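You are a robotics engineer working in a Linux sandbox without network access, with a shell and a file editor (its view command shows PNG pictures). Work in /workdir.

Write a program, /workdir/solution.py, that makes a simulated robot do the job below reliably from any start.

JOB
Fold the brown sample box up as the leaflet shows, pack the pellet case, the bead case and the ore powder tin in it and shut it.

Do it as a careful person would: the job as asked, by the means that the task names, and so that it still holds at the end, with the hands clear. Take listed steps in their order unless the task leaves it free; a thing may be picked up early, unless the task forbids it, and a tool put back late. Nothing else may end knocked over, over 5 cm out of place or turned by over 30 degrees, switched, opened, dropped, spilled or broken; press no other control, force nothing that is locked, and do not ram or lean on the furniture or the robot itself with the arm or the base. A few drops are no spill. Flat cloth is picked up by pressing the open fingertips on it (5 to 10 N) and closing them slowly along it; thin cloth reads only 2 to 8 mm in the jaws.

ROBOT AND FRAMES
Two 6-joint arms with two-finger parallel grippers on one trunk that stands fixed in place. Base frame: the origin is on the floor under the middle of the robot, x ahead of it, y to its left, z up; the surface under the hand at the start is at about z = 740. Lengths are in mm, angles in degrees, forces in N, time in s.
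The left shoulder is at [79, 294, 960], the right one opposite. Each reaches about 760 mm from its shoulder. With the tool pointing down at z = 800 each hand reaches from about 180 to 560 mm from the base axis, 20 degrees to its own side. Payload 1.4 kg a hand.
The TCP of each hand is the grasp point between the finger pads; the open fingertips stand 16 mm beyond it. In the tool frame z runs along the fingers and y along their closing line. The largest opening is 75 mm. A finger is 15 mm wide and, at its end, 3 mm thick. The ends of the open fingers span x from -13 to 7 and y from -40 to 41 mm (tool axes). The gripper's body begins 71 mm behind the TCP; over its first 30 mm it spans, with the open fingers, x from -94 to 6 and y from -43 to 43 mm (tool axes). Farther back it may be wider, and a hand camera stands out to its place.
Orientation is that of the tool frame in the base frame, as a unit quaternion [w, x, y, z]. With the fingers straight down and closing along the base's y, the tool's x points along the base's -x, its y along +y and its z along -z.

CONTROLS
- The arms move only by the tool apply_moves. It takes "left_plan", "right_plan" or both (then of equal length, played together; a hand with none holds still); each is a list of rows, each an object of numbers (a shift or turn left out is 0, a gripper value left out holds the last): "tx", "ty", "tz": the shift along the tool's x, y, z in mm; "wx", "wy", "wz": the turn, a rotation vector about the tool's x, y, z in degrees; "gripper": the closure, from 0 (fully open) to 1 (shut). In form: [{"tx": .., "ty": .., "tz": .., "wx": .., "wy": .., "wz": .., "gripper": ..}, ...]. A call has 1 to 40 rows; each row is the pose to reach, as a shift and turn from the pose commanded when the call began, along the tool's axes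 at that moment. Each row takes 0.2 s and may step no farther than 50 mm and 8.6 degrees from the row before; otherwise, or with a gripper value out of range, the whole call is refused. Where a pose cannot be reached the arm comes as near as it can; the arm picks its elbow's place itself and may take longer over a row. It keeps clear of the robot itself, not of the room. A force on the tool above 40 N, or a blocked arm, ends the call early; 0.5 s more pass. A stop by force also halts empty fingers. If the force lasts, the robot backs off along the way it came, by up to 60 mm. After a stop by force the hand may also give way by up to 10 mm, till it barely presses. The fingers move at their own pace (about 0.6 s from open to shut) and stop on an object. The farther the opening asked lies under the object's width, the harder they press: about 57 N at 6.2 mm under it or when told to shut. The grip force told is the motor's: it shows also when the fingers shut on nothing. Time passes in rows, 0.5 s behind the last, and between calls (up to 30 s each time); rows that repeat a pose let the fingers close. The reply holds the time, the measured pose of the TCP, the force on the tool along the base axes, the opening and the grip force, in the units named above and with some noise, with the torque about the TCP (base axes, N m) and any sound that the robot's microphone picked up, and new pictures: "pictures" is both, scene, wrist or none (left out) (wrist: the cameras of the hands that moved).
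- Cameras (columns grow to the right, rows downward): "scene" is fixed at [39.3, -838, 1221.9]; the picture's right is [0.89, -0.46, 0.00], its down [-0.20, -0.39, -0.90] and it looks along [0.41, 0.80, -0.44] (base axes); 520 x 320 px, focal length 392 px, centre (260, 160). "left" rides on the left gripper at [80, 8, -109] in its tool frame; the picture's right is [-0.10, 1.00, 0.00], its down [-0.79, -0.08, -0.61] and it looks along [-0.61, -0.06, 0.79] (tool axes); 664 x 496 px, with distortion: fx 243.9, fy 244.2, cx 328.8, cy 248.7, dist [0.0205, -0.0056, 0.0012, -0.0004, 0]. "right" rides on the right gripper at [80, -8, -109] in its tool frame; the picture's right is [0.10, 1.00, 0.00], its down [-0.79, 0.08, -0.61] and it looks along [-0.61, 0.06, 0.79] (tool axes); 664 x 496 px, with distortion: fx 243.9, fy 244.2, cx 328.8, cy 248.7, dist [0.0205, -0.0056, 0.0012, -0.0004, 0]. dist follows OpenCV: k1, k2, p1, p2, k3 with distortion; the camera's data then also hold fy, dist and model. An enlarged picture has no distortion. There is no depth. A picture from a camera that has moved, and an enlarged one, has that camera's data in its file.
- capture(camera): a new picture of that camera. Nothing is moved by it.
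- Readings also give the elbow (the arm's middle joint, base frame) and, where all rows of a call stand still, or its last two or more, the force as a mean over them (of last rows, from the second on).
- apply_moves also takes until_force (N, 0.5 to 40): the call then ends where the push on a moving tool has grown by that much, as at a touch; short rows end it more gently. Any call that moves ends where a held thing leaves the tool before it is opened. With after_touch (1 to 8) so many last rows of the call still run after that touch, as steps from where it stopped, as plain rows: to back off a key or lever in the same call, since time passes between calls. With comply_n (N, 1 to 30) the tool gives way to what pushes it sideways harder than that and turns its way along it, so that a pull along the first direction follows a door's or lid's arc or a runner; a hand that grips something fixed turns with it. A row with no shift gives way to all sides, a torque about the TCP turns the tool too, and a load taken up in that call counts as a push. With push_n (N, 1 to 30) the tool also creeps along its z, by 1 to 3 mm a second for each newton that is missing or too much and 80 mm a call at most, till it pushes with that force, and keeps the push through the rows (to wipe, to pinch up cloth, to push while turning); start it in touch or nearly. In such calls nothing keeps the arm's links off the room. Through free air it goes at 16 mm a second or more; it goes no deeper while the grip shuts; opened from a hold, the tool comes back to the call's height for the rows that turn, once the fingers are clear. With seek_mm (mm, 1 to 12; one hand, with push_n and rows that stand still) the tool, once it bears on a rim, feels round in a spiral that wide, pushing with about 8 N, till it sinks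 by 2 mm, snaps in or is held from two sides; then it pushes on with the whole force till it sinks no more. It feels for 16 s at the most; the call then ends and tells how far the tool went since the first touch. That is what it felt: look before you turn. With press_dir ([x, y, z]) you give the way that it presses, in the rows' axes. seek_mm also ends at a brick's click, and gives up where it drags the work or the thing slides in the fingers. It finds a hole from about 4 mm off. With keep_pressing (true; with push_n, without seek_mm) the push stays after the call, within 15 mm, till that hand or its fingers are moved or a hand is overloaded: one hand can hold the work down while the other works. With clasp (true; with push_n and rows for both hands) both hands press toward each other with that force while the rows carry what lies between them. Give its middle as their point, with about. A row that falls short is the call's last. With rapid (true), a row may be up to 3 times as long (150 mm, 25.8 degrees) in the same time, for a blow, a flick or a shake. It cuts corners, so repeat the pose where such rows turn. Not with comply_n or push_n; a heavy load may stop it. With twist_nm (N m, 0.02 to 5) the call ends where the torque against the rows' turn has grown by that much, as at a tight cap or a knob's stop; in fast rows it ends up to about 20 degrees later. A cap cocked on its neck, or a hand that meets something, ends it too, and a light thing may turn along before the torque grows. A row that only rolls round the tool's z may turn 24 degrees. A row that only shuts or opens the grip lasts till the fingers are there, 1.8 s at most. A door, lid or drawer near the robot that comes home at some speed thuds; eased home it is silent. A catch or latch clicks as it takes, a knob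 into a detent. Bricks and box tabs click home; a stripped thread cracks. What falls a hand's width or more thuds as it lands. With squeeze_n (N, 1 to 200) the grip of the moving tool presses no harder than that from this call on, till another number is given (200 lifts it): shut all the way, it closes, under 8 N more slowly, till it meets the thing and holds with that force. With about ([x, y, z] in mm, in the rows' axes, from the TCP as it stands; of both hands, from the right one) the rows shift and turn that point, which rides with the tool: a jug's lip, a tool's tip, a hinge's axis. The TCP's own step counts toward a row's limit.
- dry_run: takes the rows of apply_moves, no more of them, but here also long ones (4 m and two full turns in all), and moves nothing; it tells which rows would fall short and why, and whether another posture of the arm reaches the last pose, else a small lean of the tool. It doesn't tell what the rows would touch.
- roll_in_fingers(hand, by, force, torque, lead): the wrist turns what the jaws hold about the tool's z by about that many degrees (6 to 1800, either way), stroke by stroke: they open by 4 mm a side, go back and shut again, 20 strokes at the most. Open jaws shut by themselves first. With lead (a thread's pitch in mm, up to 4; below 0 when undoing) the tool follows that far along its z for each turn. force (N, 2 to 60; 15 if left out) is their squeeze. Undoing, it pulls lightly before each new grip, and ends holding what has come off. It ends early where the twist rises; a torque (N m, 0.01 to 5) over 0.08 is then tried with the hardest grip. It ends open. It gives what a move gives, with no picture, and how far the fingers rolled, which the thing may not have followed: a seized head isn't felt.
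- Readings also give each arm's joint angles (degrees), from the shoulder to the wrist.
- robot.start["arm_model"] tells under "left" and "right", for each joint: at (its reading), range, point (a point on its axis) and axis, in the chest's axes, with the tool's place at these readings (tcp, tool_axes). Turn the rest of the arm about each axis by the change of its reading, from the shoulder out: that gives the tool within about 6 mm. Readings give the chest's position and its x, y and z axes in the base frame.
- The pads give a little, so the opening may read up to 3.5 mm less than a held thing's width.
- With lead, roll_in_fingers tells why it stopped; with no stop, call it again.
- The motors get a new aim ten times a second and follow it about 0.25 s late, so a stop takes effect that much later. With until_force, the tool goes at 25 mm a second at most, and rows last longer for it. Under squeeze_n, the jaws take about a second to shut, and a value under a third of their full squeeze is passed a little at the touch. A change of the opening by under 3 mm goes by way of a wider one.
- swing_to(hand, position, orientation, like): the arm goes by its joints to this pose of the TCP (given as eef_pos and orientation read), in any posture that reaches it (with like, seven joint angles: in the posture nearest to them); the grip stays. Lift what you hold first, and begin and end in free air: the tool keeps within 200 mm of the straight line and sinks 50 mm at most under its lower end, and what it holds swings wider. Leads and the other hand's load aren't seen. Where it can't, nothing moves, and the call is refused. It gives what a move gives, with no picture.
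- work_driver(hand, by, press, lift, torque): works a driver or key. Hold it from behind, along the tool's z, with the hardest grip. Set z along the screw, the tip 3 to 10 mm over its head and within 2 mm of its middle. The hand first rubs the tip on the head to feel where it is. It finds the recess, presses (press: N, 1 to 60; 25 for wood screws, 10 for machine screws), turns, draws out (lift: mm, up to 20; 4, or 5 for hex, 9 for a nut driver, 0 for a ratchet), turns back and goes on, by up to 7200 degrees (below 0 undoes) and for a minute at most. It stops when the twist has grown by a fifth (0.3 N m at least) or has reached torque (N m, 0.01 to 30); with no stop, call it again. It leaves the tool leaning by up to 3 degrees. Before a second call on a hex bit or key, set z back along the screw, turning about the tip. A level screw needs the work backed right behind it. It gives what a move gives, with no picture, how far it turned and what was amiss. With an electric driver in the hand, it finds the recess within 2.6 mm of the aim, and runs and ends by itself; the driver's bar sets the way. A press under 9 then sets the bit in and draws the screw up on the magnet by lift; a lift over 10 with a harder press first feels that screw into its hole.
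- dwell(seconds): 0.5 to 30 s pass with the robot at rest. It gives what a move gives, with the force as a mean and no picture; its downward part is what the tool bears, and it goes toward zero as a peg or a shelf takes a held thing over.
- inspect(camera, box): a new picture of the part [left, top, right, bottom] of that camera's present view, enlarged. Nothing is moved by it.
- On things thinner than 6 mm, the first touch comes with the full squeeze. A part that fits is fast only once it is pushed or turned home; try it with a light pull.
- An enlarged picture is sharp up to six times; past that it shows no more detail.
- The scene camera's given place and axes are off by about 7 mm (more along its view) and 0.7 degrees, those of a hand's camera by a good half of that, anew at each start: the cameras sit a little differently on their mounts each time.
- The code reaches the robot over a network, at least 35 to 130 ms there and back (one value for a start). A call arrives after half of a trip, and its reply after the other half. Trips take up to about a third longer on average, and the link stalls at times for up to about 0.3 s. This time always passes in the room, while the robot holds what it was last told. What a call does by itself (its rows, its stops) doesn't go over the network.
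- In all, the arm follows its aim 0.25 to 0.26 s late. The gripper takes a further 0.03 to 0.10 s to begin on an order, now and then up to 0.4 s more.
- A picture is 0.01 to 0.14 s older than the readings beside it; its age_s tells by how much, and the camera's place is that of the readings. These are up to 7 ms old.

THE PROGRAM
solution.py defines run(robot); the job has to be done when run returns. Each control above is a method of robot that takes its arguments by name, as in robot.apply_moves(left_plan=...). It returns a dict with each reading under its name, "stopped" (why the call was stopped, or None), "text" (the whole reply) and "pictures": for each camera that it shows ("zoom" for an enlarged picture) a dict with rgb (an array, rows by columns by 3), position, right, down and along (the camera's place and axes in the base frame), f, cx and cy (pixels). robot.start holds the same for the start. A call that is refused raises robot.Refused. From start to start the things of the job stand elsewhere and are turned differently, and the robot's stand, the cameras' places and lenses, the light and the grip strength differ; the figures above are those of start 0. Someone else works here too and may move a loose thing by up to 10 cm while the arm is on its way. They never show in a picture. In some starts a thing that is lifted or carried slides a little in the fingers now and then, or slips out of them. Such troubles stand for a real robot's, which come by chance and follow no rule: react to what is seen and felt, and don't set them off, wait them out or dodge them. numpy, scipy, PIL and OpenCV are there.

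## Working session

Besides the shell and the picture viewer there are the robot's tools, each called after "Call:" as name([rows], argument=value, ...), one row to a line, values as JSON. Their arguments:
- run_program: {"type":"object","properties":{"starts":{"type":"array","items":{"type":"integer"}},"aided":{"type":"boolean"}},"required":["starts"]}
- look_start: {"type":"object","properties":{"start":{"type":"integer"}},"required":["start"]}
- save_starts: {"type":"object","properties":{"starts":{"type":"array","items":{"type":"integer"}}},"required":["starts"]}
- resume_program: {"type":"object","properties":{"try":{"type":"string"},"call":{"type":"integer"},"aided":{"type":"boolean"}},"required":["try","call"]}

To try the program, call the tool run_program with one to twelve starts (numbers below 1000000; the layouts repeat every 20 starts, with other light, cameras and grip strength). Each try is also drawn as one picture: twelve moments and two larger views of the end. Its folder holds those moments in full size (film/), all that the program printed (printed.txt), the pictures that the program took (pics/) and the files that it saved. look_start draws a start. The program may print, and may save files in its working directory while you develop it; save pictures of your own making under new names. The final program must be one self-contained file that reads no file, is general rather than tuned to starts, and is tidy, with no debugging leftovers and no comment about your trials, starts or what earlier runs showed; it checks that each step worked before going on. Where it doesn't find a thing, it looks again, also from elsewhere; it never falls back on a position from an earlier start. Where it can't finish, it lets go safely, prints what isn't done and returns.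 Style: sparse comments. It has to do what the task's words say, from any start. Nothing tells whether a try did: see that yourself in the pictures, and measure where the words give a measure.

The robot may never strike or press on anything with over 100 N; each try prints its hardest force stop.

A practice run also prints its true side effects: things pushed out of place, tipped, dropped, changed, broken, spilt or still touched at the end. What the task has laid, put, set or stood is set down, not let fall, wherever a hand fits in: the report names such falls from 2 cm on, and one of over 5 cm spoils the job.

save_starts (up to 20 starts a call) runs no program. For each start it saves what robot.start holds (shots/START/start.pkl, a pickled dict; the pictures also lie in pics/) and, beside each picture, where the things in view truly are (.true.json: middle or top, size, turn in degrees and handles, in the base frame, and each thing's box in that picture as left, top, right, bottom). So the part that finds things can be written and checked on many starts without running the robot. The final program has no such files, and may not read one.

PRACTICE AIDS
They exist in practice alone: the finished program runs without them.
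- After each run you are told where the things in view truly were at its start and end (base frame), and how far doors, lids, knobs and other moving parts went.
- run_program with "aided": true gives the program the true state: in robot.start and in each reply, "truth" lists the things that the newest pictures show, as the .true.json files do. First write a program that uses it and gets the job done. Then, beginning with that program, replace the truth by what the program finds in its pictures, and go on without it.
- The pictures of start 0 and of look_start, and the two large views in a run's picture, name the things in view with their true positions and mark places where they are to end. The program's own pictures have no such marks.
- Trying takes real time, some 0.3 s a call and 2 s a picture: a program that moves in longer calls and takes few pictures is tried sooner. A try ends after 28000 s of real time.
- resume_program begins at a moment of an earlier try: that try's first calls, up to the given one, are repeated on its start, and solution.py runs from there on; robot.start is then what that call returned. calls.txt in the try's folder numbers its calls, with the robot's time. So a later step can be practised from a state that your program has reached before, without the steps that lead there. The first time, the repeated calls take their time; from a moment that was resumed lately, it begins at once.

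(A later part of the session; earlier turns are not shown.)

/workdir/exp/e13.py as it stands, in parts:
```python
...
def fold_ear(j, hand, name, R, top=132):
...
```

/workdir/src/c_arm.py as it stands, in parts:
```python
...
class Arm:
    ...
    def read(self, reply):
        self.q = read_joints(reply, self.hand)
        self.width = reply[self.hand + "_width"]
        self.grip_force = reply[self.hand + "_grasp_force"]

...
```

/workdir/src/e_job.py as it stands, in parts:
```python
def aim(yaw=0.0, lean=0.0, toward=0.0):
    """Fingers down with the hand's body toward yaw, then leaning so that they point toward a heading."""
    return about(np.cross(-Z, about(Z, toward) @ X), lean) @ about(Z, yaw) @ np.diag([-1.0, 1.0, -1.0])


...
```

```bash
cd /workdir && cat src/d_calib.py src/e_job.py exp/dev.py exp/e13.py
```

```text
# Half of the flat blank's outline in the box frame (origin under the floor's middle, y toward the front wall).
HALF_OUTLINE = np.array([
    (0, 199.2), (28, 199.2), (31, 202.1), (63, 202.1), (66, 199.2), (78.1, 199.2), (80.9, 148.6), (81, 143), (87, 143),
    (87.5, 145.2), (124.5, 145.2), (134.6, 125.2), (134.6, 85.5), (136.5, 85.5), (136.5, -85.5), (134.6, -85.5),
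    (134.6, -125.2), (124.5, -145.2), (87.5, -145.2), (86, -149), (97.8, -156), (109.4, -170), (118.1, -185),
    (124, -197.5), (124, -284.8), (80, -302.3), (80, -309), (74.5, -309), (62.8, -353.5), (0, -353.5)])
OUTLINE = np.vstack([HALF_OUTLINE, HALF_OUTLINE[-2:0:-1] * (-1, 1)])
# One finger's outline as its hand camera sees it, in the tool frame with the jaws shut.
FINGER_OUTLINE = np.array([(6.81, 22.82, -51), (6.37, 6.99, -12.17), (6.08, 2.35, 15.19), (5.26, -0.04, 15.61),
                           (-6.79, -0.44, 14.52), (-46.21, 1.57, -31)])


def along_edges(corners, spacing, margin=3.0):
    """Points along a closed polygon, with the direction of their edges."""
    points, directions = [], []
    for a, b in zip(corners, np.roll(corners, -1, axis=0)):
        length = np.linalg.norm(b - a)
        if length > 2 * margin + 2:
            for s in np.linspace(margin, length - margin, max(2, int(length / spacing))):
                points.append(a + s * unit(b - a))
                directions.append(unit(b - a))
    return np.array(points), np.array(directions)


def across(view, camera, points, directions, reach):
    """Colour profiles across projected edges: pixels, normals, offsets along the normals, colours."""
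    pixels = view.project(points, camera)
    tangents = view.project(points + directions, camera) - pixels
    tangents /= np.linalg.norm(tangents, axis=1, keepdims=True) + 1e-9
    normals = np.column_stack([-tangents[:, 1], tangents[:, 0]])
    offsets = np.arange(-reach - 4, reach + 4.01, 0.25)
    image, colours = view.rgb.astype(np.float32), 0
    for side in (-1, 0, 1):
        at = (pixels[:, None] + normals[:, None] * offsets[:, None] + side * tangents[:, None]).astype(np.float32)
        colours = colours + cv2.remap(image, at[..., 0], at[..., 1], cv2.INTER_LINEAR, borderMode=cv2.BORDER_REPLICATE) / 3
    return pixels, normals, offsets, colours


def is_card(rgb):
    r, g, b = np.moveaxis(np.asarray(rgb, float) + 3, -1, 0)
    return (r > 45) & (r > 1.08 * g) & (r < 1.7 * g) & (g > 1.12 * b) & (r > 1.4 * b) & (r / g < 1.15 * g / b)


def measure_mount(arm, view):
    """The hand camera's offset on its mount, from the open fingers' outline, with the root of its information."""
    points, directions = [], []
    for side in (-1, 1):
        corners = (FINGER_OUTLINE + (0, arm.width / 2, 0)) * (1, side, 1)
        for a, b, shares in zip(corners, corners[1:], (np.linspace(0.15, 0.92, 14), np.linspace(0.1, 0.9, 10), [0.5] * 3,
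                                                       (0.3, 0.5, 0.7), np.linspace(0.1, 0.9, 10))):
            points += [a + s * (b - a) for s in shares]
            directions += [side * unit(b - a)] * len(shares)
    points, directions, x = np.array(points), np.array(directions), np.zeros(6)
    every = np.arange(len(points))
    for reach in (12, 6, 3, 2):
        pixels, normals, offsets, colours = across(view, MOUNT[arm.hand] @ nudge(x), points, directions, reach)
        slope = ndimage.gaussian_filter1d(colours.mean(2), 3, axis=1, order=1)
        best = slope[:, 16:-16].argmax(1) + 16
        found, good = pixels + normals * offsets[best, None], slope[every, best] > 1.0

        def misfit(x):
            gaps = ((view.project(points, MOUNT[arm.hand] @ nudge(x)) - found) * normals).sum(1)
            return np.r_[gaps[good] / 0.3, x / ERROR_SPREAD[1]]
        x = least_squares(misfit, x, loss="soft_l1").x
    return x


def search_blank(views):
    """The flat blank's rough place, by matching its shape to the brown in the pictures."""
    cell = 6.0
    xs, ys = np.arange(-200, 1000, cell), np.arange(-1000, 600, cell)
    grid = np.stack(np.meshgrid(xs, ys, [TABLE], indexing="ij"), -1)[:, :, 0]
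    evidence = np.zeros(grid.shape[:2], np.float32)
    for view in views:
        pixels = view.project(grid).astype(np.float32)
        colours = cv2.remap(cv2.GaussianBlur(view.rgb, (0, 0), 1), pixels[..., 0], pixels[..., 1], cv2.INTER_LINEAR)
        evidence += np.where(is_card(colours), 1, -1.0 * (colours.max(2) > 60))
    best = (-np.inf, None)
    for yaw in range(-60, 61, 3):
        shape = np.zeros((141, 141), np.uint8)
        cv2.fillPoly(shape, [np.round((OUTLINE @ about(Z, yaw)[:2, :2].T)[:, ::-1] / cell + 70).astype(np.int32)], 1)
        kernel = 2 * shape.astype(np.float32) - cv2.dilate(shape, np.ones((11, 11), np.uint8))
        score = cv2.filter2D(evidence, -1, kernel, borderType=cv2.BORDER_CONSTANT) / shape.sum()
        i, j = np.unravel_index(score.argmax(), score.shape)
        if score[i, j] > best[0]:
            best = score[i, j], pose(about(Z, yaw), (xs[i], ys[j], TABLE))
    return best


def camera_over_blank(view, guess):
    """The camera's pose in the flat blank's frame, with its covariance, or None."""
    flat, directions = along_edges(OUTLINE, 4)
    directions = np.column_stack([directions, np.zeros(len(flat))])
    near = ((guess[:2, 3] - flat) * np.cross(Z, directions)[:, :2]).sum(1) > 0
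    points = np.column_stack([flat, np.where(near, CARD / 2, CARD)])
    every, x = np.arange(len(points)), np.zeros(6)
    for reach in (30, 20, 12, 6, 3, 2):
        pixels, normals, offsets, colours = across(view, guess @ nudge(x), points, directions, reach)
        slope = ndimage.gaussian_filter1d(colours[..., 0] - colours[..., 1], 4, axis=1, order=1)
        inner, outer = np.roll(colours, -14, axis=1), np.roll(colours, 14, axis=1)
        slope *= is_card(inner) & (outer[..., 1] > 1.1 * outer[..., 0] + 2)
        best = slope[:, 16:-16].argmax(1) + 16
        found, good = pixels + normals * offsets[best, None], (slope[every, best] > 1.0) & view.inside(pixels, 6)
        if good.sum() < 50:
            return None

        def misfit(x):
            gaps = ((view.project(points, guess @ nudge(x)) - found) * normals).sum(1)
            return np.r_[(gaps / np.where(near, 1.0, 0.35))[good], x / vec(20, 20, 20, 5, 5, 5) * max(1, reach / 2)]
        fit = least_squares(misfit, x, loss="soft_l1")
        x = fit.x
    if np.median(np.abs(fit.fun)) > 1:
        return None
    return guess @ nudge(x), 4 * np.linalg.inv(fit.jac.T @ fit.jac)


def on_table(x):
    return pose(about(Z, x[2]), (x[0], x[1], TABLE))


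def table_place(T):
    return vec(T[0, 3], T[1, 3], np.degrees(np.arctan2(T[1, 0], T[0, 0])))


class Calibration:
    """Fits both arms' errors and the blank's places to all pictures of the flat blank."""

    def __init__(self, arms):
        self.arms, self.sights, self.mounts, self.places = arms, [], [], []

    def add(self, hand, view):
        arm = self.arms[hand]
        seen = camera_over_blank(view, inverse(on_table(self.places[-1])) @ arm.camera())
        if arm.width > 60:
            self.mounts.append((hand, measure_mount(arm, view)))
        if seen:
            spread = seen[1] + np.diag(vec(0.25, 0.25, 0.25, 0.06, 0.06, 0.06) ** 2)
            self.sights.append((hand, arm.q, arm.heading, len(self.places) - 1, seen[0], np.linalg.inv(np.linalg.cholesky(spread))))
        return bool(seen)

    def solve(self):
        tips = vec((0, -OPEN / 2, 16), (0, OPEN / 2, 16))
        mounts = {hand: np.median([x for h, x in self.mounts if h == hand], axis=0) for hand, _ in self.mounts}

        def unpack(x):
            return dict(zip(HANDS, ERROR_MEAN + x[:72].reshape(2, 6, 6) * ERROR_SPREAD)), x[72:].reshape(-1, 3)

        def misfit(x):
            errors, places = unpack(x)
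            parts = [x[:72], (places - self.places).ravel() / 100]
            for hand, q, heading, place, seen, weight in self.sights:
                arm = self.arms[hand]
                gap = inverse(on_table(places[place]) @ seen) @ arm.tool(q, heading, errors[hand]) @ arm.mount(errors[hand])
                parts.append(weight @ np.r_[gap[:3, 3], np.degrees(cv2.Rodrigues(gap[:3, :3])[0][:, 0])])
            for hand, seen in mounts.items():
                gap = apply(inverse(self.arms[hand].mount(errors[hand])), tips) - apply(inverse(MOUNT[hand] @ nudge(seen)), tips)
                parts.append((gap / (0.3, 0.3, 0.8)).ravel())
            return np.concatenate(parts)

        known = [(self.arms[hand].errors - ERROR_MEAN) / ERROR_SPREAD for hand in HANDS]
        fit = least_squares(misfit, np.r_[np.ravel(known), np.ravel(self.places)], method="lm", ftol=1e-3)
        errors, places = unpack(fit.x)
        self.places = list(places)
        for hand in HANDS:
            self.arms[hand].errors = errors[hand]
        self.fit = fit.fun
        return on_table(places[-1])


def aim(yaw=0.0, lean=0.0, toward=0.0):
    """Fingers down with the hand's body toward yaw, then leaning so that they point toward a heading."""
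    return about(np.cross(-Z, about(Z, toward) @ X), lean) @ about(Z, yaw) @ np.diag([-1.0, 1.0, -1.0])


class Job:
    def __init__(self, robot):
        self.body = Body(robot)
        self.arms = self.body.arms
        self.calibration = Calibration(self.arms)
        self.scene = View(robot.start["pictures"]["scene"])
        self.box = None

    def at(self, point, R, width=None, force=(0, 0, 0)):
        """A waypoint given in the box frame."""
        return Way(self.box @ pose(R, point), width, self.box[:3, :3] @ force)

    def find_blank(self):
        views = {name: View(picture) for name, picture in self.body.robot.start["pictures"].items()}
        score, self.box = search_blank(views.values())
        self.calibration.places.append(table_place(self.box))
        for hand in HANDS:
            log(score, self.calibration.add(hand, views[hand]))
        self.box = self.calibration.solve()

    def survey(self, stations):
        for goals in stations:
            self.body.swing(**goals)
            for hand in goals:
                log(self.calibration.add(hand, self.body.look(hand)))
        self.box = self.calibration.solve()

    def relocate_flat(self, hand):
        view = self.body.look(hand)
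        seen = camera_over_blank(view, inverse(self.box) @ view.pose)
        T = view.pose @ inverse(seen[0])
        self.box = on_table(table_place(T))
        log('box', table_place(T), T[2])


import pickle, json, time, builtins, os, traceback
np.set_printoptions(precision=1, suppress=True, linewidth=220)
def log(*a):
    with open('out.txt', 'a') as f: builtins.print(*a, file=f)
SHORT = {'right side':'Rs','left side':'Ls','right front ear':'Rfe','left front ear':'Lfe','right back ear':'Rbe','left back ear':'Lbe','front wall':'fw','wall top':'top','inner wall':'iw','back wall':'bw','lid':'lid','right lid wing':'Rw','left lid wing':'Lw','lid flap':'flap'}
def truth(r):
    t = r.get('truth') or []
    t = t['things'] if isinstance(t, dict) else t
    return {x['name'].replace('brown sample box ', '').replace('brown sample ', ''): x for x in t}
class Spy:
    def __init__(self, robot, n=0):
        self._r, self.n, self.start, self.Refused, self.truth, self.last = robot, n, robot.start, robot.Refused, truth(robot.start), robot.start
    def __getattr__(self, name):
        if name.startswith('_'): raise AttributeError(name)
        def call(**kw):
            r = getattr(self._r, name)(**kw)
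            self.n += 1
            if 'time_s' in r:
                self.last = r
                other = [l for l in r['text'].split('\n') if not l.startswith(('left_', 'right_', 'chest', 'time_s')) and 'joints allow' not in l]
                if other or r['stopped']: log(f'   #{self.n} >>', r['stopped'], other)
            if r.get('pictures'):
                self.fresh = truth(r); self.truth.update(self.fresh)
            return r
        return call
def mark(job, name=None):
    spy = job.body.robot; job.body.robot = None; job.scene.rgb = job.scene.rgb[:, :, :0]
    with open(f'state_{spy.n}.pkl', 'wb') as f: f.write(dumps(job))
    job.body.robot = spy
    if name: log(f'== mark {name}: call {spy.n}, t={spy.last.get("time_s")}')
def plain(o, memo):
    if isinstance(o, dict): return {k: plain(v, memo) for k, v in o.items()}
    if isinstance(o, (list, tuple)): return type(o)(plain(v, memo) for v in o)
    if type(o).__name__ in globals() and hasattr(o, '__dict__'):
        if id(o) not in memo:
            memo[id(o)] = d = {'__c': type(o).__name__}
            d['d'] = plain(o.__dict__, memo)
        return memo[id(o)]
    return o
def rich(o, memo):
    if isinstance(o, dict) and '__c' in o:
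        if id(o) not in memo:
            memo[id(o)] = x = object.__new__(globals()[o['__c']]); x.__dict__.update(rich(o['d'], memo))
        return memo[id(o)]
    if isinstance(o, dict): return {k: rich(v, memo) for k, v in o.items()}
    if isinstance(o, (list, tuple)): return type(o)(rich(v, memo) for v in o)
    return o
def dumps(o): return pickle.dumps(plain(o, {}))
def loads(path): return rich(pickle.load(open(path, 'rb')), {})
def resume(robot, run, n):
    import glob
    job = loads(glob.glob(f'/workdir/runs/{run}*/state_{n}.pkl')[0])
    job.body.robot = Spy(robot, n)
    return job
def show(job, h, tag=''):
    a = job.body.arms[h]; Bi = inverse(job.box); T = Bi @ a.tip(); W = Bi @ a.way.T
    log(f'#{job.body.robot.n}', tag, h[0], 'tip', T[:3, 3], 'err', T[:3, 3] - W[:3, 3], 'ang', round(apart(T, W)[1], 1), 'push', Bi[:3, :3] @ a.push(), 'w', a.width, 'ft', round(np.linalg.norm(job.body.robot.last[h + '_ft_force'])))
def angles(job, cam='scene', tag='', half=150, at=(0, 0, 30)):
    spy = job.body.robot
    if cam == 'scene':
        c = job.scene.project(apply(job.box, at)); r = half * job.scene.f[0] / np.linalg.norm(job.box[:3, 3] - job.scene.pose[:3, 3])
        spy.inspect(camera='scene', box=[max(0, int(c[0] - r * 1.6)), max(0, int(c[1] - r)), min(520, int(c[0] + r * 1.6)), min(320, int(c[1] + r))])
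    elif cam: spy.capture(camera=cam)
    t = spy.fresh; b = t.get('box', {})
    log(f'   #{spy.n}', tag, 't', spy.last.get('time_s'), 'box', b.get('centre'), b.get('yaw'), b.get('tilt'), ' '.join(f'{s}={t[k]["now"]:.0f}' for k, s in SHORT.items() if k in t and abs(t[k]['now']) > 0.5))
def state(spy):
    t = spy.fresh; b = t.get('box', {})
    return f't {spy.last.get("time_s")} box {b.get("centre")} {b.get("yaw")} {b.get("tilt")} ' + ' '.join(f'{s}={t[k]["now"]:g}' for k, s in SHORT.items() if k in t and abs(t[k]['now']) > 0.4)
def peek(job, cam, hand=None, off=(0, 0, 0), half=45, tag=''):
    spy = job.body.robot; hand = hand or cam
    p = apply(inverse(job.arms[cam].camera()) @ job.arms[hand].tip(), off)
    c = np.clip(p[:2] / p[2] * 244 + (329, 249), (half * 1.33, half), (663 - half * 1.33, 495 - half))
    spy.inspect(camera=cam, box=[int(c[0] - half * 1.33), int(c[1] - half), int(c[0] + half * 1.33), int(c[1] + half)])
    log(f'   #{spy.n}', tag, state(spy)); mark(job)
def finger(job, point, R, width, side=-1, force=(0, 0, 0)):
    w = job.at(vec(*point) - side * R[:, 1] * width / 2, R, width, force)
    w.moment = np.cross(w.T[:3, 1] * side * width / 2000, w.force)
    return w
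def showf(job, h, side=-1, tag=''):
    a = job.body.arms[h]; Bi = inverse(job.box); T = Bi @ a.tip(); W = Bi @ a.way.T; o = (0, side * a.width / 2, 0)
    log(f'#{job.body.robot.n}', tag, h[0], 'fin', apply(T, o), 'err', apply(T, o) - apply(W, o), 'ang', round(apart(T, W)[1], 1), 'push', Bi[:3, :3] @ a.push(), 'w', a.width, 'ft', round(np.linalg.norm(job.body.robot.last[h + '_ft_force'])))
Way.moment = np.zeros(3)
def true_box(job, off=(4.3, -2.3)):
    b = job.body.robot.truth['box']; job.box = on_table(vec(b['centre'][0] + off[0], b['centre'][1] + off[1], b['yaw'] + 180))
TRUE = {'far side': 'left side', 'near side': 'right side', 'far wing': 'left lid wing', 'near wing': 'right lid wing', 'flap': 'lid flap'}
def pinch_fold(j, hand, name, L, along, flip, over, top=36, shift=0):
    b = j.body; arm = j.arms[hand]
    def way(d, tilt, span, press=0, share=0, up=0, width=None):
        R = about(Y, -tilt)
        T = H @ pose(R @ aim(90 * flip), vec(-d, 0, CARD + up) + R @ X * span / 2)
        return Way(T, width, -press * Z, np.cross(H[:3, :3] @ R @ X * -share * span / 2000, -press * Z))
    def obs(tag): show(j, hand, tag); peek(j, hand, half=110, tag=f'grip {arm.grip_force} tilt {np.degrees(np.arcsin(arm.tip()[:3, 2] @ H[:3, 0])):.1f}')
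    go = lambda ways, **k: b.move(**{hand: ways}, **k)
    for stroke in range(5):
        H = j.box @ flat_crease(name) @ pose(p=(0, along, -CARD / 2))
        a = b.robot.truth[TRUE[name]]['now']
        d = min(69 - L * np.cos(np.radians(a)), 22); span = d + L * np.cos(np.radians(a))
        if stroke == 0: b.swing(**{hand: way(d, -2.3, 74, up=45, width=74)})
        go(way(d, -2.3, 74, up=6), speed=50)
        go([way(d, -2.3, 74), way(d, -2.3, 74, 20, 0.45)], speed=15)
        go(way(d, -2.3, span, 20, 0.45, width=0), hold=2, squeeze_n=11); show(j, hand, 'closed')
        go([way(d, t, span - t / 8, 21, 1) for t in (2, 10, 18)], speed=50, squeeze_n=14); obs('half')
        if arm.width > 30:
            go([way(d, t, span - t / 6, 21 - (t - 18) / 2, 1) for t in (27, top)], speed=50); obs('top')
        if arm.width < 30 and a > 20: break
        go(way(d, top, 70, 4, 1, width=74), hold=1); go(way(d, 10, 74, up=8)); obs('released'); true_box(j)
    go(way(1.5, 0, 3, 8), hold=3, squeeze_n=50); obs('clamped')
    for o in over:
        go(way(1.5, o, 3, 8), speed=40); obs(f'over {o}')
        go(way(1.5, 0, 3, 2), speed=40)
        if o == over[-1] and shift: H = pose(p=(shift, 0, 0)) @ H; j.box = pose(p=(shift, 0, 0)) @ j.box; go(way(1.5, 0, 3, up=1))
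        go(way(1.5, 0, 3, up=2)); go(way(-6, 0, 3, up=6, width=40)); obs('released')
        if o != over[-1]: go(way(1.5, 0, 3, 0, up=3, width=0), hold=3)
    go(way(-8, 8, 3, up=72)); angles(j, half=130); true_box(j)


def fold_ear(j, hand, name, R, top=132):
    b = j.body; side, end, _ = name.split(); u, v = SIDES[side], ENDS[end]
    t = b.robot.truth; tn = {'far': 'left', 'near': 'right'}[side]
    a, e0 = t[tn + ' side']['now'], t[f'{tn} {end} ear']['now']
    def f(e, off=6, up=0, F=0):
        T = folded(name, {side + ' side': a, name: e})
        return j.at(apply(T, (u * 116, v * 128, CARD / 2 - off)) + up * Z, R, 0, F * T[:3, 2])
    b.move(**{hand: [f(e0, 24, 45), f(e0, 24)]}, speed=80)
    b.move(**{hand: [f(e, F=max(e, 0) / 130) for e in np.linspace(e0, top, 10)]}, speed=50); show(j, hand, name); peek(j, hand, half=130)
    b.move(**{hand: [f(100), f(65, 14), f(65, 14, 45)]}, speed=80); peek(j, hand, half=160)
def hold(j, hand, point, R, P=15):
    j.body.move(**{hand: [j.at((*point, 80), R, 0), j.at((*point, 3), R), j.at((*point, 3), R, force=(0, 0, -P))]}, speed=80)
def unhold(j, hand):
    w = j.arms[hand].way
    j.body.move(**{hand: [Way(w.T), Way(pose(p=75 * Z) @ w.T)]}, speed=80)

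def run(robot):
    j = resume(robot, '022', 208); b = j.body; at = j.at; angles(j); true_box(j)
    unhold(j, 'left'); b.move(left=at((-30, 160, 100), aim(0, 30, -85)), speed=100)
    b.swing(right=at((-84, -50, 70), aim(90), 30))
    b.move(right=[at((-84, -50, 15), aim(90))]); b.move(right=at((-84, -50, 15), aim(90), 0), squeeze_n=200)
    b.move(right=at((-134, -50, 15), aim(90))); b.move(right=at((-134, -50, 15), aim(90), 30)); b.move(right=at((-134, -50, 75), aim(90)))
    j.box = j.box @ pose(p=(-50, 0, 0)); angles(j); true_box(j)
    b.move(right=at((20, 0, 75), aim(90)))
    pinch_fold(j, 'right', 'far side', 52, 0, 1, (45,), shift=15, top=42); mark(j, 'far')
    RL, RR = aim(0, 30, -55), aim(0, 30, 55)
    b.move(right=at((0, -130, 80), RR, 0), speed=100); hold(j, 'left', (0, 50), RL)
    fold_ear(j, 'right', 'far back ear', RR); fold_ear(j, 'right', 'near back ear', RR)
    unhold(j, 'left'); b.move(left=at((0, 130, 80), RL), speed=100); hold(j, 'right', (0, -20), RR)
    fold_ear(j, 'left', 'far front ear', RL); fold_ear(j, 'left', 'near front ear', RL); angles(j); mark(j, 'ears')
```

```bash
cd /workdir && cat tools/pre.py tools/lib.py tools/mk.sh tools/out.sh tools/mont.py exp/e3.py exp/e12.py; ls runs/022_start0 runs/022_start0/pics runs/022_start0/film; cat shots/0/pics/000_scene.true.json | head -c 5000
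```

```text
# kinematic pre-check: python3 tools/pre.py eN [leaflet foot x]
import sys
exec(open('/workdir/tools/lib.py').read())
exec(compile(open(f'/workdir/exp/{sys.argv[1]}.py').read(),sys.argv[1],'exec'))
FOOT=float(sys.argv[2]) if len(sys.argv)>2 else 560
true_box=log=show=showf=peek=angles=mark=lambda *a,**k:None
class Fake:
    Refused=ValueError; n=0; truth={k:dict(now=15) for k in SHORT}
    def __init__(s,job): s.j=job; s.q={h:a.sent.copy() for h,a in job.arms.items()}; s.w={h:a.width for h,a in job.arms.items()}
    def apply_moves(s,**kw):
        A=s.j.arms; plans={h:kw[h+'_plan'] for h in HANDS if h+'_plan' in kw}; O={h:A[h].chain.forward(s.q[h])[0] for h in plans}; P=dict(O); g=[]
        for k in range(len(list(plans.values())[0])):
            for h,p in plans.items():
                r=p[k]; T=O[h]@nudge([r[x] for x in ('tx','ty','tz','wx','wy','wz')]); d=apart(T,P[h]); P[h]=T
                if d[0]>50 or d[1]>8.6: print('  STEP',h,d)
                s.q[h],m=A[h].chain.solve(T,s.q[h]); s.w[h]=75*(1-r['gripper'])
            B=[A[h].balls(s.q[h],s.w[h]) for h in HANDS]
            g.append((gap_arms(*B),min(map(gap_platform,B)),min(gap_leaflet(b,FOOT) for b in B)))
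        s.n+=1; g=np.min(g,0)
        ln=[f.lineno for f in traceback.extract_stack() if f.filename==sys.argv[1]]
        if (g<(15,22,10)).any(): print('line',ln,'arms/platform/leaflet',g)
        r=dict(stopped=None,text='')
        for h in HANDS: r.update({h+'_joint angles':np.insert(A[h].wanted,2,0),h+'_width':s.w[h] or 60,h+'_grasp_force':20})
        s.r=r; return r
    def dwell(s,**k): return s.r
def resume(robot,run,n):
    j=loads(glob.glob(f'/workdir/runs/{run}*/state_{n}.pkl')[0]); j.body.robot=Fake(j); return j
_cmd=Arm.command; worst={}
def cmd(a,q,way):
    c=_cmd(a,q,way); d=apart(a.chain.forward(q)[0],a.chain.forward(c)[0]); m=max(d[0]/125,d[1]/21,np.abs(c-q).max()/10.3)
    ln=tuple(f.lineno for f in traceback.extract_stack() if f.filename==sys.argv[1])
    if m>max(1,worst.get(ln,0)): worst[ln]=m
    return c
Arm.command=cmd
Job.relocate_flat=lambda *a:None
run(None); print('checked; leads over limit:',worst)
import glob
for f in sorted(glob.glob('/workdir/src/*.py'))+['/workdir/exp/dev.py']: exec(compile(open(f).read(),f,'exec'))
def start(s): return pickle.load(open(f'/workdir/shots/{s}/start.pkl','rb'))
def things(s):
    th={}
    for c in ['scene','right','left']:
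        for t in json.load(open(f'/workdir/shots/{s}/pics/000_{c}.true.json'))['things']: th[t['name'].replace('brown sample ','')]=t
    return th
log=print
def gap_arms(a,b):
    return (np.linalg.norm(a[0][:,None]-b[0][None],axis=2)-a[1][:,None]-b[1][None]).min()
def gap_platform(a):
    d=np.maximum(np.maximum(vec(-200,-440,790)-a[0],a[0]-vec(160,440,850)),0)
    return (np.linalg.norm(d,axis=1)-a[1]).min()
def gap_leaflet(a,foot):
    return ((vec(foot,0,740)-a[0])@unit((290,0,-136))-a[1]).min()
#!/bin/bash
cd /workdir; cat src/*.py exp/dev.py exp/$1.py > solution.py; python3 -m py_compile solution.py; date +%T
#!/bin/bash
cd /workdir; d=$(ls -d runs/* | sort | tail -1); echo $d $(date +%T); cat $d/out.txt; rm -f pics/m.png; n=$(ls $d/pics/*${1:-zoom}.png 2>/dev/null| wc -l); [ $n -gt 0 ] && python3 tools/mont.py pics/m.png ${2:-4} $(ls $d/pics/*${1:-zoom}.png | tail -${3:-16}); true
import sys
from PIL import Image, ImageDraw
out=sys.argv[1]; cols=int(sys.argv[2]); fs=sys.argv[3:]
ims=[Image.open(f).convert('RGB') for f in fs]
w=max(i.size[0] for i in ims); h=max(i.size[1] for i in ims)
rows=(len(ims)+cols-1)//cols
W=Image.new('RGB',(w*cols,h*rows))
for k,(i,f) in enumerate(zip(ims,fs)):
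    ImageDraw.Draw(i).text((3,3),'/'.join(f.split('/')[-3:]),fill=(255,255,0))
    W.paste(i,((k%cols)*w,(k//cols)*h))
W.thumbnail((1600,1600)); W.save(out)
def run(robot):
    j = Job(Spy(robot)); t0 = time.process_time()
    j.find_blank(); log(table_place(j.box), time.process_time() - t0)
    at = j.at
    j.survey([dict(left=at((-20, 130, 110), aim(-50)), right=at((-20, -150, 120), aim(10))),
              dict(left=at((-20, 100, 70), aim(-110)), right=at((0, -220, 90), aim(80))),
              dict(left=at((0, 100, 90), aim(20)), right=at((0, -200, 60), aim(-70))),
              dict(left=at((0, 50, 40), aim(-60, 30, -60)), right=at((0, -170, 60), aim(30, 30, 30))),
              dict(left=at((20, 90, 50), aim(-50, 25, 10)), right=at((-20, -120, 70), aim(20, 25, 100)))])
    np.set_printoptions(precision=2)
    log(table_place(j.box), time.process_time() - t0, j.body.robot.truth['box'])
    for h in HANDS: log(j.arms[h].errors, j.arms[h].friction, j.arms[h].droop); log(np.array([t[0] * t[1] for t in j.arms[h].trails])); show(j, h)
    log(np.sqrt((j.calibration.fit[75:].reshape(-1, 6) ** 2).mean(1)))
    for h in HANDS: log(np.median([x for hh, x in j.calibration.mounts if hh == h], 0), np.std([x for hh, x in j.calibration.mounts if hh == h], 0))
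    mark(j, 'cal')
    np.set_printoptions(precision=1)
    b = j.body
    RL = aim(-60, 25, -70); RR = aim(90, 25, 0)
    b.swing(left=at((0, 50, 20), RL, 0), right=at((-146, -30, 20), RR, 0))
    b.move(left=[at((0, 50, 3), RL), at((0, 50, 3), RL, force=(0, 0, -18))], right=at((-146, -30, 5), RR), speed=30); show(j, 'left'); show(j, 'right')
    b.move(right=at((-146, -30, 0), RR, force=(0, 0, -1)), speed=15); show(j, 'right')
    b.move(right=at((-138, -30, 0), RR, force=(1, 0, -1)), speed=15); show(j, 'right')
    b.move(right=at((-138, -30, 0), RR, force=(4, 0, 0)), speed=15); show(j, 'right'); angles(j, half=90, at=(-80, 0, 30))
    for a in (10, 20, 35, 50, 70, 90):
        c, s = np.cos(np.radians(a)), np.sin(np.radians(a))
        f = 4 if a < 40 else 1
        b.move(right=at((-84.4 - 53.5 * c, -30, 53.5 * s if a < 40 else 35), RR, force=(f, 0, 0)), speed=15); show(j, 'right', a); angles(j, half=90, at=(-80, 0, 30))
    b.move(right=at((-150, -30, 40), RR)); angles(j, half=90, at=(-80, 0, 30))
    for k in (3, 10, 30):
        b.robot.dwell(seconds=k); angles(j, half=90, at=(-80, 0, 30))
def run(robot):
    j = resume(robot, '021', 174); b = j.body; at = j.at
    RL = aim(0, 30, -85); R = aim(90, 22, 0)
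    def f(a, F=0, r=42, off=4):
        c, s = np.cos(np.radians(a)), np.sin(np.radians(a))
        return at((-84.4 - r * c - off * s, -40, 1.45 + r * s - off * c), R, 0, (F * s, 0, F * c))
    def obs(tag): show(j, 'right', tag); peek(j, 'left', 'right', half=110)
    b.swing(left=at((10, 50, 70), RL, 0), right=at((-125, -40, 70), R, 0))
    b.move(left=[at((10, 50, 3), RL), at((10, 50, 3), RL, force=(0, 0, -18))], right=f(50)); obs(50)
    for a in (70, 80, 90): b.move(right=f(a), speed=20); obs(a)
    b.move(right=f(90, 3), speed=20); obs('90+3')
    b.move(right=f(110, 5), speed=20); obs('110+5')
    b.robot.dwell(seconds=30); b.take(b.robot.dwell(seconds=30)); obs('held')
    b.move(right=[f(90, 2), f(50)]); obs('released')
    for top in (140, 160, 178):
        b.move(right=[f(a, (a - 60) / 15) for a in np.linspace(70, top, 8)], speed=30); obs(top); show(j, 'left')
        if top == 178: b.move(right=f(178, 15)); obs('hard')
        b.move(right=[f(a) for a in np.linspace(top, 55, 8)], speed=50); obs('released')
    b.move(right=at((-125, -40, 70), R, 0)); angles(j); mark(j, 'flat')
runs/022_start0:
calls.txt
film
film.png
out.txt
pics
printed.txt
solution.py
state_177.pkl
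state_179.pkl
state_181.pkl
state_183.pkl
state_185.pkl
state_187.pkl
state_190.pkl
state_192.pkl
state_194.pkl
state_196.pkl
state_198.pkl
state_200.pkl
state_202.pkl
state_204.pkl
state_206.pkl
state_208.pkl

runs/022_start0/film:
00_180s.png
01_191s.png
02_201s.png
03_212s.png
04_226s.png
05_239s.png
06_253s.png
07_267s.png
08_300s.png
09_331s.png
10_351s.png
11_358s.png

runs/022_start0/pics:
207_zoom.json
207_zoom.png
210_zoom.json
210_zoom.png
212_zoom.json
212_zoom.png
214_zoom.json
214_zoom.png
217_zoom.json
217_zoom.png
219_zoom.json
219_zoom.png
221_zoom.json
221_zoom.png
226_zoom.json
226_zoom.png
228_zoom.json
228_zoom.png
230_zoom.json
230_zoom.png
232_zoom.json
232_zoom.png
234_zoom.json
234_zoom.png
236_zoom.json
236_zoom.png
239_zoom.json
239_zoom.png
241_zoom.json
241_zoom.png
243_zoom.json
243_zoom.png
245_zoom.json
245_zoom.png
{"time_s": 0.0, "things": [{"name": "brown sample box", "centre": [387.0, -86.0, 741.0], "size": [168.0, 178.0, 3.0], "yaw": -175.0, "tilt": 0, "foot_top_z": [740.0, 743.0], "box": [199, 166, 295, 218]}, {"name": "pellet case", "centre": [370.0, 231.0, 749.0], "size": [51.0, 51.0, 18.0], "yaw": 29.0, "tilt": 0, "foot_top_z": [740.0, 758.0], "box": [188, 136, 205, 147]}, {"name": "brown sample box inside", "top": [387.0, -88.0, 743.0], "size": [141.0, 141.0], "yaw": -175.0}, {"name": "bead case", "centre": [542.0, 243.0, 749.0], "size": [49.0, 49.0, 18.0], "yaw": -145.0, "tilt": 0, "foot_top_z": [740.0, 758.0], "box": [235, 125, 256, 137]}, {"name": "ore powder tin", "centre": [607.0, 152.0, 749.0], "size": [51.0, 51.0, 18.0], "yaw": -128.0, "tilt": 0, "foot_top_z": [740.0, 758.0], "box": [269, 131, 280, 142]}, {"name": "brown sample box inner wall", "centre": [371.0, 88.0, 741.0], "handles": [[369.0, 106.0, 741.0]], "moves": "turns",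 "axis": [1.0, 0.09, 0.0], "pivot": [373.0, 62.0, 741.0], "now": -0.0, "shut_open": [90.0, 0.0], "box": [183, 152, 243, 173]}, {"name": "brown sample box right side", "centre": [277.0, -96.0, 741.0], "moves": "turns", "axis": [-0.09, 1.0, 0.0], "pivot": [303.0, -94.0, 741.0], "now": -0.0, "shut_open": [90.0, 0.0], "box": [179, 183, 232, 225]}, {"name": "brown sample box right front ear", "centre": [266.0, 18.0, 741.0], "handles": [[268.0, 41.0, 741.0]], "moves": "turns", "axis": [1.0, 0.09, 0.0], "pivot": [268.0, -11.0, 741.0], "now": -0.0, "shut_open": [90.0, 0.0], "box": [173, 174, 198, 189]}, {"name": "brown sample box wall top", "centre": [374.0, 59.0, 741.0], "moves": "turns", "axis": [1.0, 0.09, 0.0], "pivot": [374.0, 56.0, 741.0], "now": -0.0, "shut_open": [90.0, 0.0], "box": [190, 158, 244, 174]}, {"name": "brown sample box front wall", "centre": [376.0, 29.0, 741.0], "moves": "turns", "axis": [1.0, 0.09, 0.0], "pivot": [379.0, 3.0, 741.0], "now": -0.0, "shut_open": [90.0, 0.0], "box": [189, 159, 255, 183]}, {"name": "brown sample box right back ear", "centre": [288.0, -211.0, 741.0], "handles": [[294.0, -233.0, 741.0]], "moves": "turns", "axis": [-1.0, -0.09, 0.0], "pivot": [284.0, -181.0, 741.0], "now": 0.0, "shut_open": [90.0, 0.0], "box": [211, 217, 245, 238]}, {"name": "brown sample box left front ear", "centre": [486.0, 39.0, 741.0], "handles": [[474.0, 60.0, 741.0]], "moves": "turns", "axis": [1.0, 0.09, 0.0], "pivot": [490.0, 10.0, 741.0], "now": -0.0, "shut_open": [90.0, 0.0], "box": [246, 155, 271, 166]}, {"name": "brown sample box back wall", "centre": [398.0, -201.0, 741.0], "moves": "turns", "axis": [-1.0, -0.09, 0.0], "pivot": [395.0, -175.0, 741.0], "now": -0.0, "shut_open": [90.0, 0.0], "box": [233, 195, 310, 231]}, {"name": "brown sample box left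 side", "centre": [497.0, -76.0, 741.0], "moves": "turns", "axis": [0.09, -1.0, 0.0], "pivot": [471.0, -78.0, 741.0], "now": -0.0, "shut_open": [90.0, 0.0], "box": [257, 162, 312, 195]}, {"name": "brown sample box right lid wing", "centre": [308.0, -324.0, 741.0], "handles": [[293.0, -338.0, 741.0]], "moves": "turns", "axis": [-0.09, 1.0, 0.0], "pivot": [329.0, -319.0, 741.0], "now": 0.0, "shut_open": [90.0, 0.0], "box": [241, 231, 294, 281]}, {"name": "brown sample box left back ear", "centre": [508.0, -190.0, 741.0], "handles": [[499.0, -214.0, 741.0]], "moves": "turns", "axis": [-1.0, -0.09, 0.0], "pivot": [506.0, -161.0, 741.0], "now": 0.0, "shut_open": [90.0, 0.0], "box": [296, 189, 325, 207]}]}
```

View /workdir/start0/pics/000_scene.png

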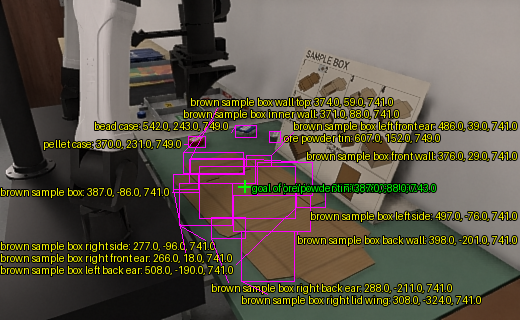

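```bash
cd /workdir && python3 - <<'E'
s=open('exp/e13.py').read()
s=s.replace("fold_ear(j, 'right', 'near back ear', RR)","fold_ear(j, 'right', 'near back ear', aim(25, 25, 100))")
s=s.replace("fold_ear(j, 'left', 'near front ear', RL)","fold_ear(j, 'left', 'near front ear', aim(-25, 25, -100))")
open('exp/e13.py','w').write(s)
E
python3 tools/pre.py e13
```

```text
line [60, 40] arms/platform/leaflet [174.8  -5.5  90. ]
line [60, 41] arms/platform/leaflet [103.1   8.1 144.4]
line [62, 40] arms/platform/leaflet [143.8   5.   85.1]
line [62, 41] arms/platform/leaflet [ 77.1  16.  154.8]
checked; leads over limit: {}
```

```bash
cd /workdir && sed -i 's/shift=15, top=42/shift=35, top=42/; s/aim(25, 25, 100)/aim(-20, 25, 105)/; s/aim(-25, 25, -100)/aim(20, 25, -105)/' exp/e13.py && python3 tools/pre.py e13
```

```text
line [62, 40] arms/platform/leaflet [173.9  47.7   3.8]
checked; leads over limit: {}
```

```bash
cd /workdir && sed -i "s/fold_ear(j, 'left', 'far front ear', RL)/fold_ear(j, 'left', 'far front ear', aim(-20, 30, -45))/; s/fold_ear(j, 'right', 'far back ear', RR)/fold_ear(j, 'right', 'far back ear', aim(20, 30, 45))/" exp/e13.py && python3 tools/pre.py e13 && tools/mk.sh e13
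```

```text
checked; leads over limit: {}
01:37:07
```

Call:
resume_program(try="022_start0", call=208, aided=true)

```text
start 0: the program ran to its end; ended at 467 s after 64 calls; force stops 0; side effects: sample box is still touched; picture: runs/023_start0/film.png
truly, at the start (base frame, mm): brown sample box middle [387.0, -86.0, 741.0], turned -175.0 degrees; pellet case middle [370.0, 231.0, 749.0], turned 29.0 degrees; brown sample box inside top [387.0, -88.0, 743.0], turned -175.0 degrees; bead case middle [542.0, 243.0, 749.0], turned -145.0 degrees; ore powder tin middle [607.0, 152.0, 749.0], turned -128.0 degrees; brown sample box inner wall middle [371.0, 88.0, 741.0], turned to -0.0 degrees (shut 90.0, open 0.0); brown sample box right side middle [277.0, -96.0, 741.0], turned to -0.0 degrees (shut 90.0, open 0.0); brown sample box right front ear middle [266.0, 18.0, 741.0], turned to -0.0 degrees (shut 90.0, open 0.0); brown sample box wall top middle [374.0, 59.0, 741.0], turned to -0.0 degrees (shut 90.0, open 0.0); brown sample box front wall middle [376.0, 29.0, 741.0], turned to -0.0 degrees (shut 90.0, open 0.0); brown sample box right back ear middle [288.0, -211.0, 741.0], turned to 0.0 degrees (shut 90.0, open 0.0); brown sample box left front ear middle [486.0, 39.0, 741.0], turned to -0.0 degrees (shut 90.0, open 0.0); brown sample box back wall middle [398.0, -201.0, 741.0], turned to -0.0 degrees (shut 90.0, open 0.0); brown sample box left side middle [497.0, -76.0, 741.0], turned to -0.0 degrees (shut 90.0, open 0.0); brown sample box right lid wing middle [308.0, -324.0, 741.0], turned to 0.0 degrees (shut 90.0, open 0.0); brown sample box left back ear middle [508.0, -190.0, 741.0], turned to 0.0 degrees (shut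 90.0, open 0.0)
truly, at the end (base frame, mm): brown sample box middle [369.0, -78.0, 741.0], turned 179.0 degrees; pellet case middle [370.0, 231.0, 749.0], turned 29.0 degrees; brown sample box inside top [369.0, -80.0, 743.0], turned 179.0 degrees; bead case middle [542.0, 243.0, 749.0], turned -145.0 degrees; ore powder tin middle [607.0, 152.0, 749.0], turned -128.0 degrees; brown sample box right front ear middle [289.0, 39.0, 768.0], turned to -0.1 degrees (shut 90.0, open 0.0); brown sample box right side middle [286.0, -76.0, 768.0], turned to 91.3 degrees (shut 90.0, open 0.0); brown sample box back wall middle [367.0, -194.0, 741.0], turned to 0.1 degrees (shut 90.0, open 0.0); brown sample box right back ear middle [285.0, -191.0, 768.0], turned to 3.8 degrees (shut 90.0, open 0.0); brown sample box front wall middle [372.0, 38.0, 741.0], turned to -0.0 degrees (shut 90.0, open 0.0); brown sample box left back ear middle [447.0, -177.0, 779.0], turned to 66.3 degrees (shut 90.0, open 0.0); brown sample box wall top middle [373.0, 68.0, 742.0], turned to 0.9 degrees (shut 90.0, open 0.0); brown sample box left side middle [470.0, -80.0, 762.0], turned to 50.3 degrees (shut 90.0, open 0.0); brown sample box inner wall middle [374.0, 97.0, 742.0], turned to 0.0 degrees (shut 90.0, open 0.0); brown sample box left front ear middle [474.0, 35.0, 761.0], turned to -1.5 degrees (shut 90.0, open 0.0); brown sample box lid middle [364.0, -304.0, 742.0], turned to -0.1 degrees (shut 90.0, open 0.0)
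truly, parts that move: brown sample box inner wall turns from 90 (shut) to 0 (open) degrees: -0 at the start, -0.1 to -0 on the way, 0 at the end; brown sample box right side turns from 90 (shut) to 0 (open) degrees: -0 at the start, -0 to 161.4 on the way, 91.3 at the end; brown sample box right front ear turns from 90 (shut) to 0 (open) degrees: -0 at the start, -78.8 to 13.2 on the way, -0.1 at the end; brown sample box wall top turns from 90 (shut) to 0 (open) degrees: -0 at the start, -0.2 to 2.1 on the way, 0.9 at the end; brown sample box front wall turns from 90 (shut) to 0 (open) degrees: -0 at the start, -2.2 to 1.9 on the way, -0 at the end; brown sample box right back ear turns from 90 (shut) to 0 (open) degrees: 0 at the start, -78.8 to 26.9 on the way, 3.8 at the end; brown sample box left front ear turns from 90 (shut) to 0 (open) degrees: -0 at the start, -2.1 to -0 on the way, -1.5 at the end; brown sample box back wall turns from 90 (shut) to 0 (open) degrees: -0 at the start, -5.6 to 0.5 on the way, 0.1 at the end
```

```bash
cd /workdir && tools/out.sh zoom 4 12
```

```text
runs/023_start0 01:43:27
   #209  t 358.1 box [411.0, -79.0, 741.0] 179.0 0 Rs=91 Ls=22 Rfe=-40 Rbe=-40 Rw=1
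   #218  t 371.6 box [359.0, -80.0, 742.0] 179.0 0 Rs=90 Ls=22 Rfe=-40 Rbe=-40 Rw=1
#223 closed r tip [97.5  2.   1.5] err [-0.7  2.   0. ] ang 0.5 push [  1.    0.2 -19.3] w 72.0 ft 19
#224 half r tip [96.4  4.2 13.1] err [ 0.9  4.2 -0.1] ang 1.5 push [  1.2  -0.2 -16.5] w 56.9 ft 20
   #225 grip 5.1 tilt 18.5 t 383.1 box [358.0, -80.0, 741.0] 179.0 0 Rs=89.7 Ls=49.6 Rfe=-39.9 Rbe=-40
#226 top r tip [88.4  4.2 24.1] err [1.6 4.2 0.5] ang 1.4 push [-1.4 -0.3 -5.5] w 39.4 ft 8
   #227 grip 9.1 tilt 42.2 t 385.0 box [347.0, -80.0, 741.0] 179.0 0 Rs=89.5 Ls=71 Rfe=-39.7 Rbe=-40
#229 released r tip [98.   1.3 17.2] err [-2.2  1.3 -0.1] ang 0.3 push [ 0.  -0.5 -1.4] w 74.2 ft 6
   #230 grip 0.1 tilt 9.9 t 388.4 box [338.0, -81.0, 741.0] 180.0 0 Rs=89.5 Ls=32.6 Rfe=-39.7 Lw=1.1
#233 closed r tip [91.8  3.   1. ] err [-3.5  3.  -0.6] ang 1.4 push [  1.    0.1 -17.6] w 61.7 ft 21
#234 half r tip [78.4  2.3  8.2] err [-14.2   2.3  -4.5] ang 3.0 push [  3.   -0.8 -17.5] w 29.0 ft 19
   #235 grip 0.7 tilt 15.3 t 395.7 box [339.0, -81.0, 741.0] 180.0 0 Rs=89.4 Ls=95.8 Rfe=-39.7 Rbe=-39.9
#236 clamped r tip [77.   4.8  2.8] err [-7.4  4.8 -0.1] ang 1.3 push [  0.5  -1.1 -11.1] w 2.2 ft 10
   #237 grip 57.5 tilt -0.9 t 397.9 box [331.0, -81.0, 741.0] -179.0 0 Rs=89.2 Ls=88.8 Rfe=-39.5 Rbe=-39.9 fw=0.5
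#238 over 45 r tip [75.1  5.8  7. ] err [-8.9  5.8  3. ] ang 4.5 push [ 4.5  0.5 -5.5] w 3.4 ft 25
   #239 grip 57.4 tilt 40.8 t 401.0 box [329.0, -82.0, 742.0] -179.0 0 Rs=89.2 Ls=125.5 Rfe=-39.5 Rbe=-39.9 fw=0.5 Lw=1.1
#243 released r tip [90.5  3.6 10.9] err [-1.4  3.6  2. ] ang 0.7 push [ 0.3 -0.8 -1.6] w 40.1 ft 5
   #244 grip 0.0 tilt -0.3 t 406.9 box [367.0, -82.0, 741.0] 180.0 0 Rs=89.2 Ls=65.8 Rfe=-39.5 Rbe=-39.9 fw=0.5
   #246  t 408.8 box [367.0, -82.0, 741.0] 180.0 0 Rs=89 Ls=66 Rfe=-40 Rbe=-40
== mark far: call 246, t=408.8
#250 far back ear r tip [ 68.1 -61.7  44.9] err [ 3.3 -0.1  0. ] ang 0.4 push [ 1.2  1.4 -2.2] w 0.0 ft 3
   #251  t 424.8 box [367.0, -82.0, 741.0] 180.0 0 Rs=89.2 Ls=58.7 Rfe=-39.5 Rbe=-39.9 Lbe=132.2 fw=0.5 Lw=1.1
   #253  t 427.1 box [367.0, -82.0, 741.0] 180.0 0 Rs=89.2 Ls=58.5 Rfe=-39.5 Lbe=66.6 fw=0.5 Lw=1.1
#255 near back ear r tip [ -75.4 -112.9   35.7] err [-26.2 -51.4   2.2] ang 11.9 push [ -2.9  18.1 -18.8] w 0.0 ft 24
   #256  t 435.5 box [368.0, -76.0, 743.0] 179.0 1 Rs=104 Ls=58.5 Rfe=-39.4 Rbe=26.9 fw=1.9 bw=-5.6 lid=4.4 Rw=0.7
   #258  t 437.8 box [369.0, -76.0, 741.0] 179.0 0 Rs=91.1 Ls=58.5 Rfe=-39.4 Rbe=4.7 Lbe=66.4 fw=0.9
#263 far front ear l tip [75.3 59.8 49.3] err [ 4.7 -1.7  2.3] ang 0.9 push [ 0.5 -0.8 -2.2] w 0.0 ft 3
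   #264  t 453.4 box [369.0, -78.0, 741.0] 179.0 0 Rs=91 Ls=50.3 Rfe=-39.4 Lfe=-1.5 Rbe=4.7 Lbe=66.3 fw=0.8
   #266  t 455.7 box [369.0, -78.0, 741.0] 179.0 0 Rs=91 Ls=50.3 Rfe=-39.4 Lfe=-1.5 Rbe=4.7 Lbe=66.3 fw=0.8
#268 near front ear l tip [-83.4 122.3  38.4] err [-35.1  60.8   5.9] ang 15.4 push [ -1.8 -16.5 -18.7] w 0.0 ft 26
   #269  t 464.2 box [369.0, -78.0, 742.0] 179.0 0 Rs=105.4 Ls=50.3 Rfe=13.2 Lfe=-1.5 Rbe=4.1 Lbe=66.3 fw=-2.2 top=2.1 bw=0.5
   #271  t 466.4 box [369.0, -78.0, 741.0] 179.0 0 Rs=91.3 Ls=50.3 Lfe=-1.5 Rbe=3.8 Lbe=66.3 top=0.9
   #272  t 466.4 box [369.0, -78.0, 741.0] 179.0 0 Rs=91 Ls=50 Lfe=-2 Rbe=4 Lbe=66 top=1
== mark ears: call 272, t=466.4
```

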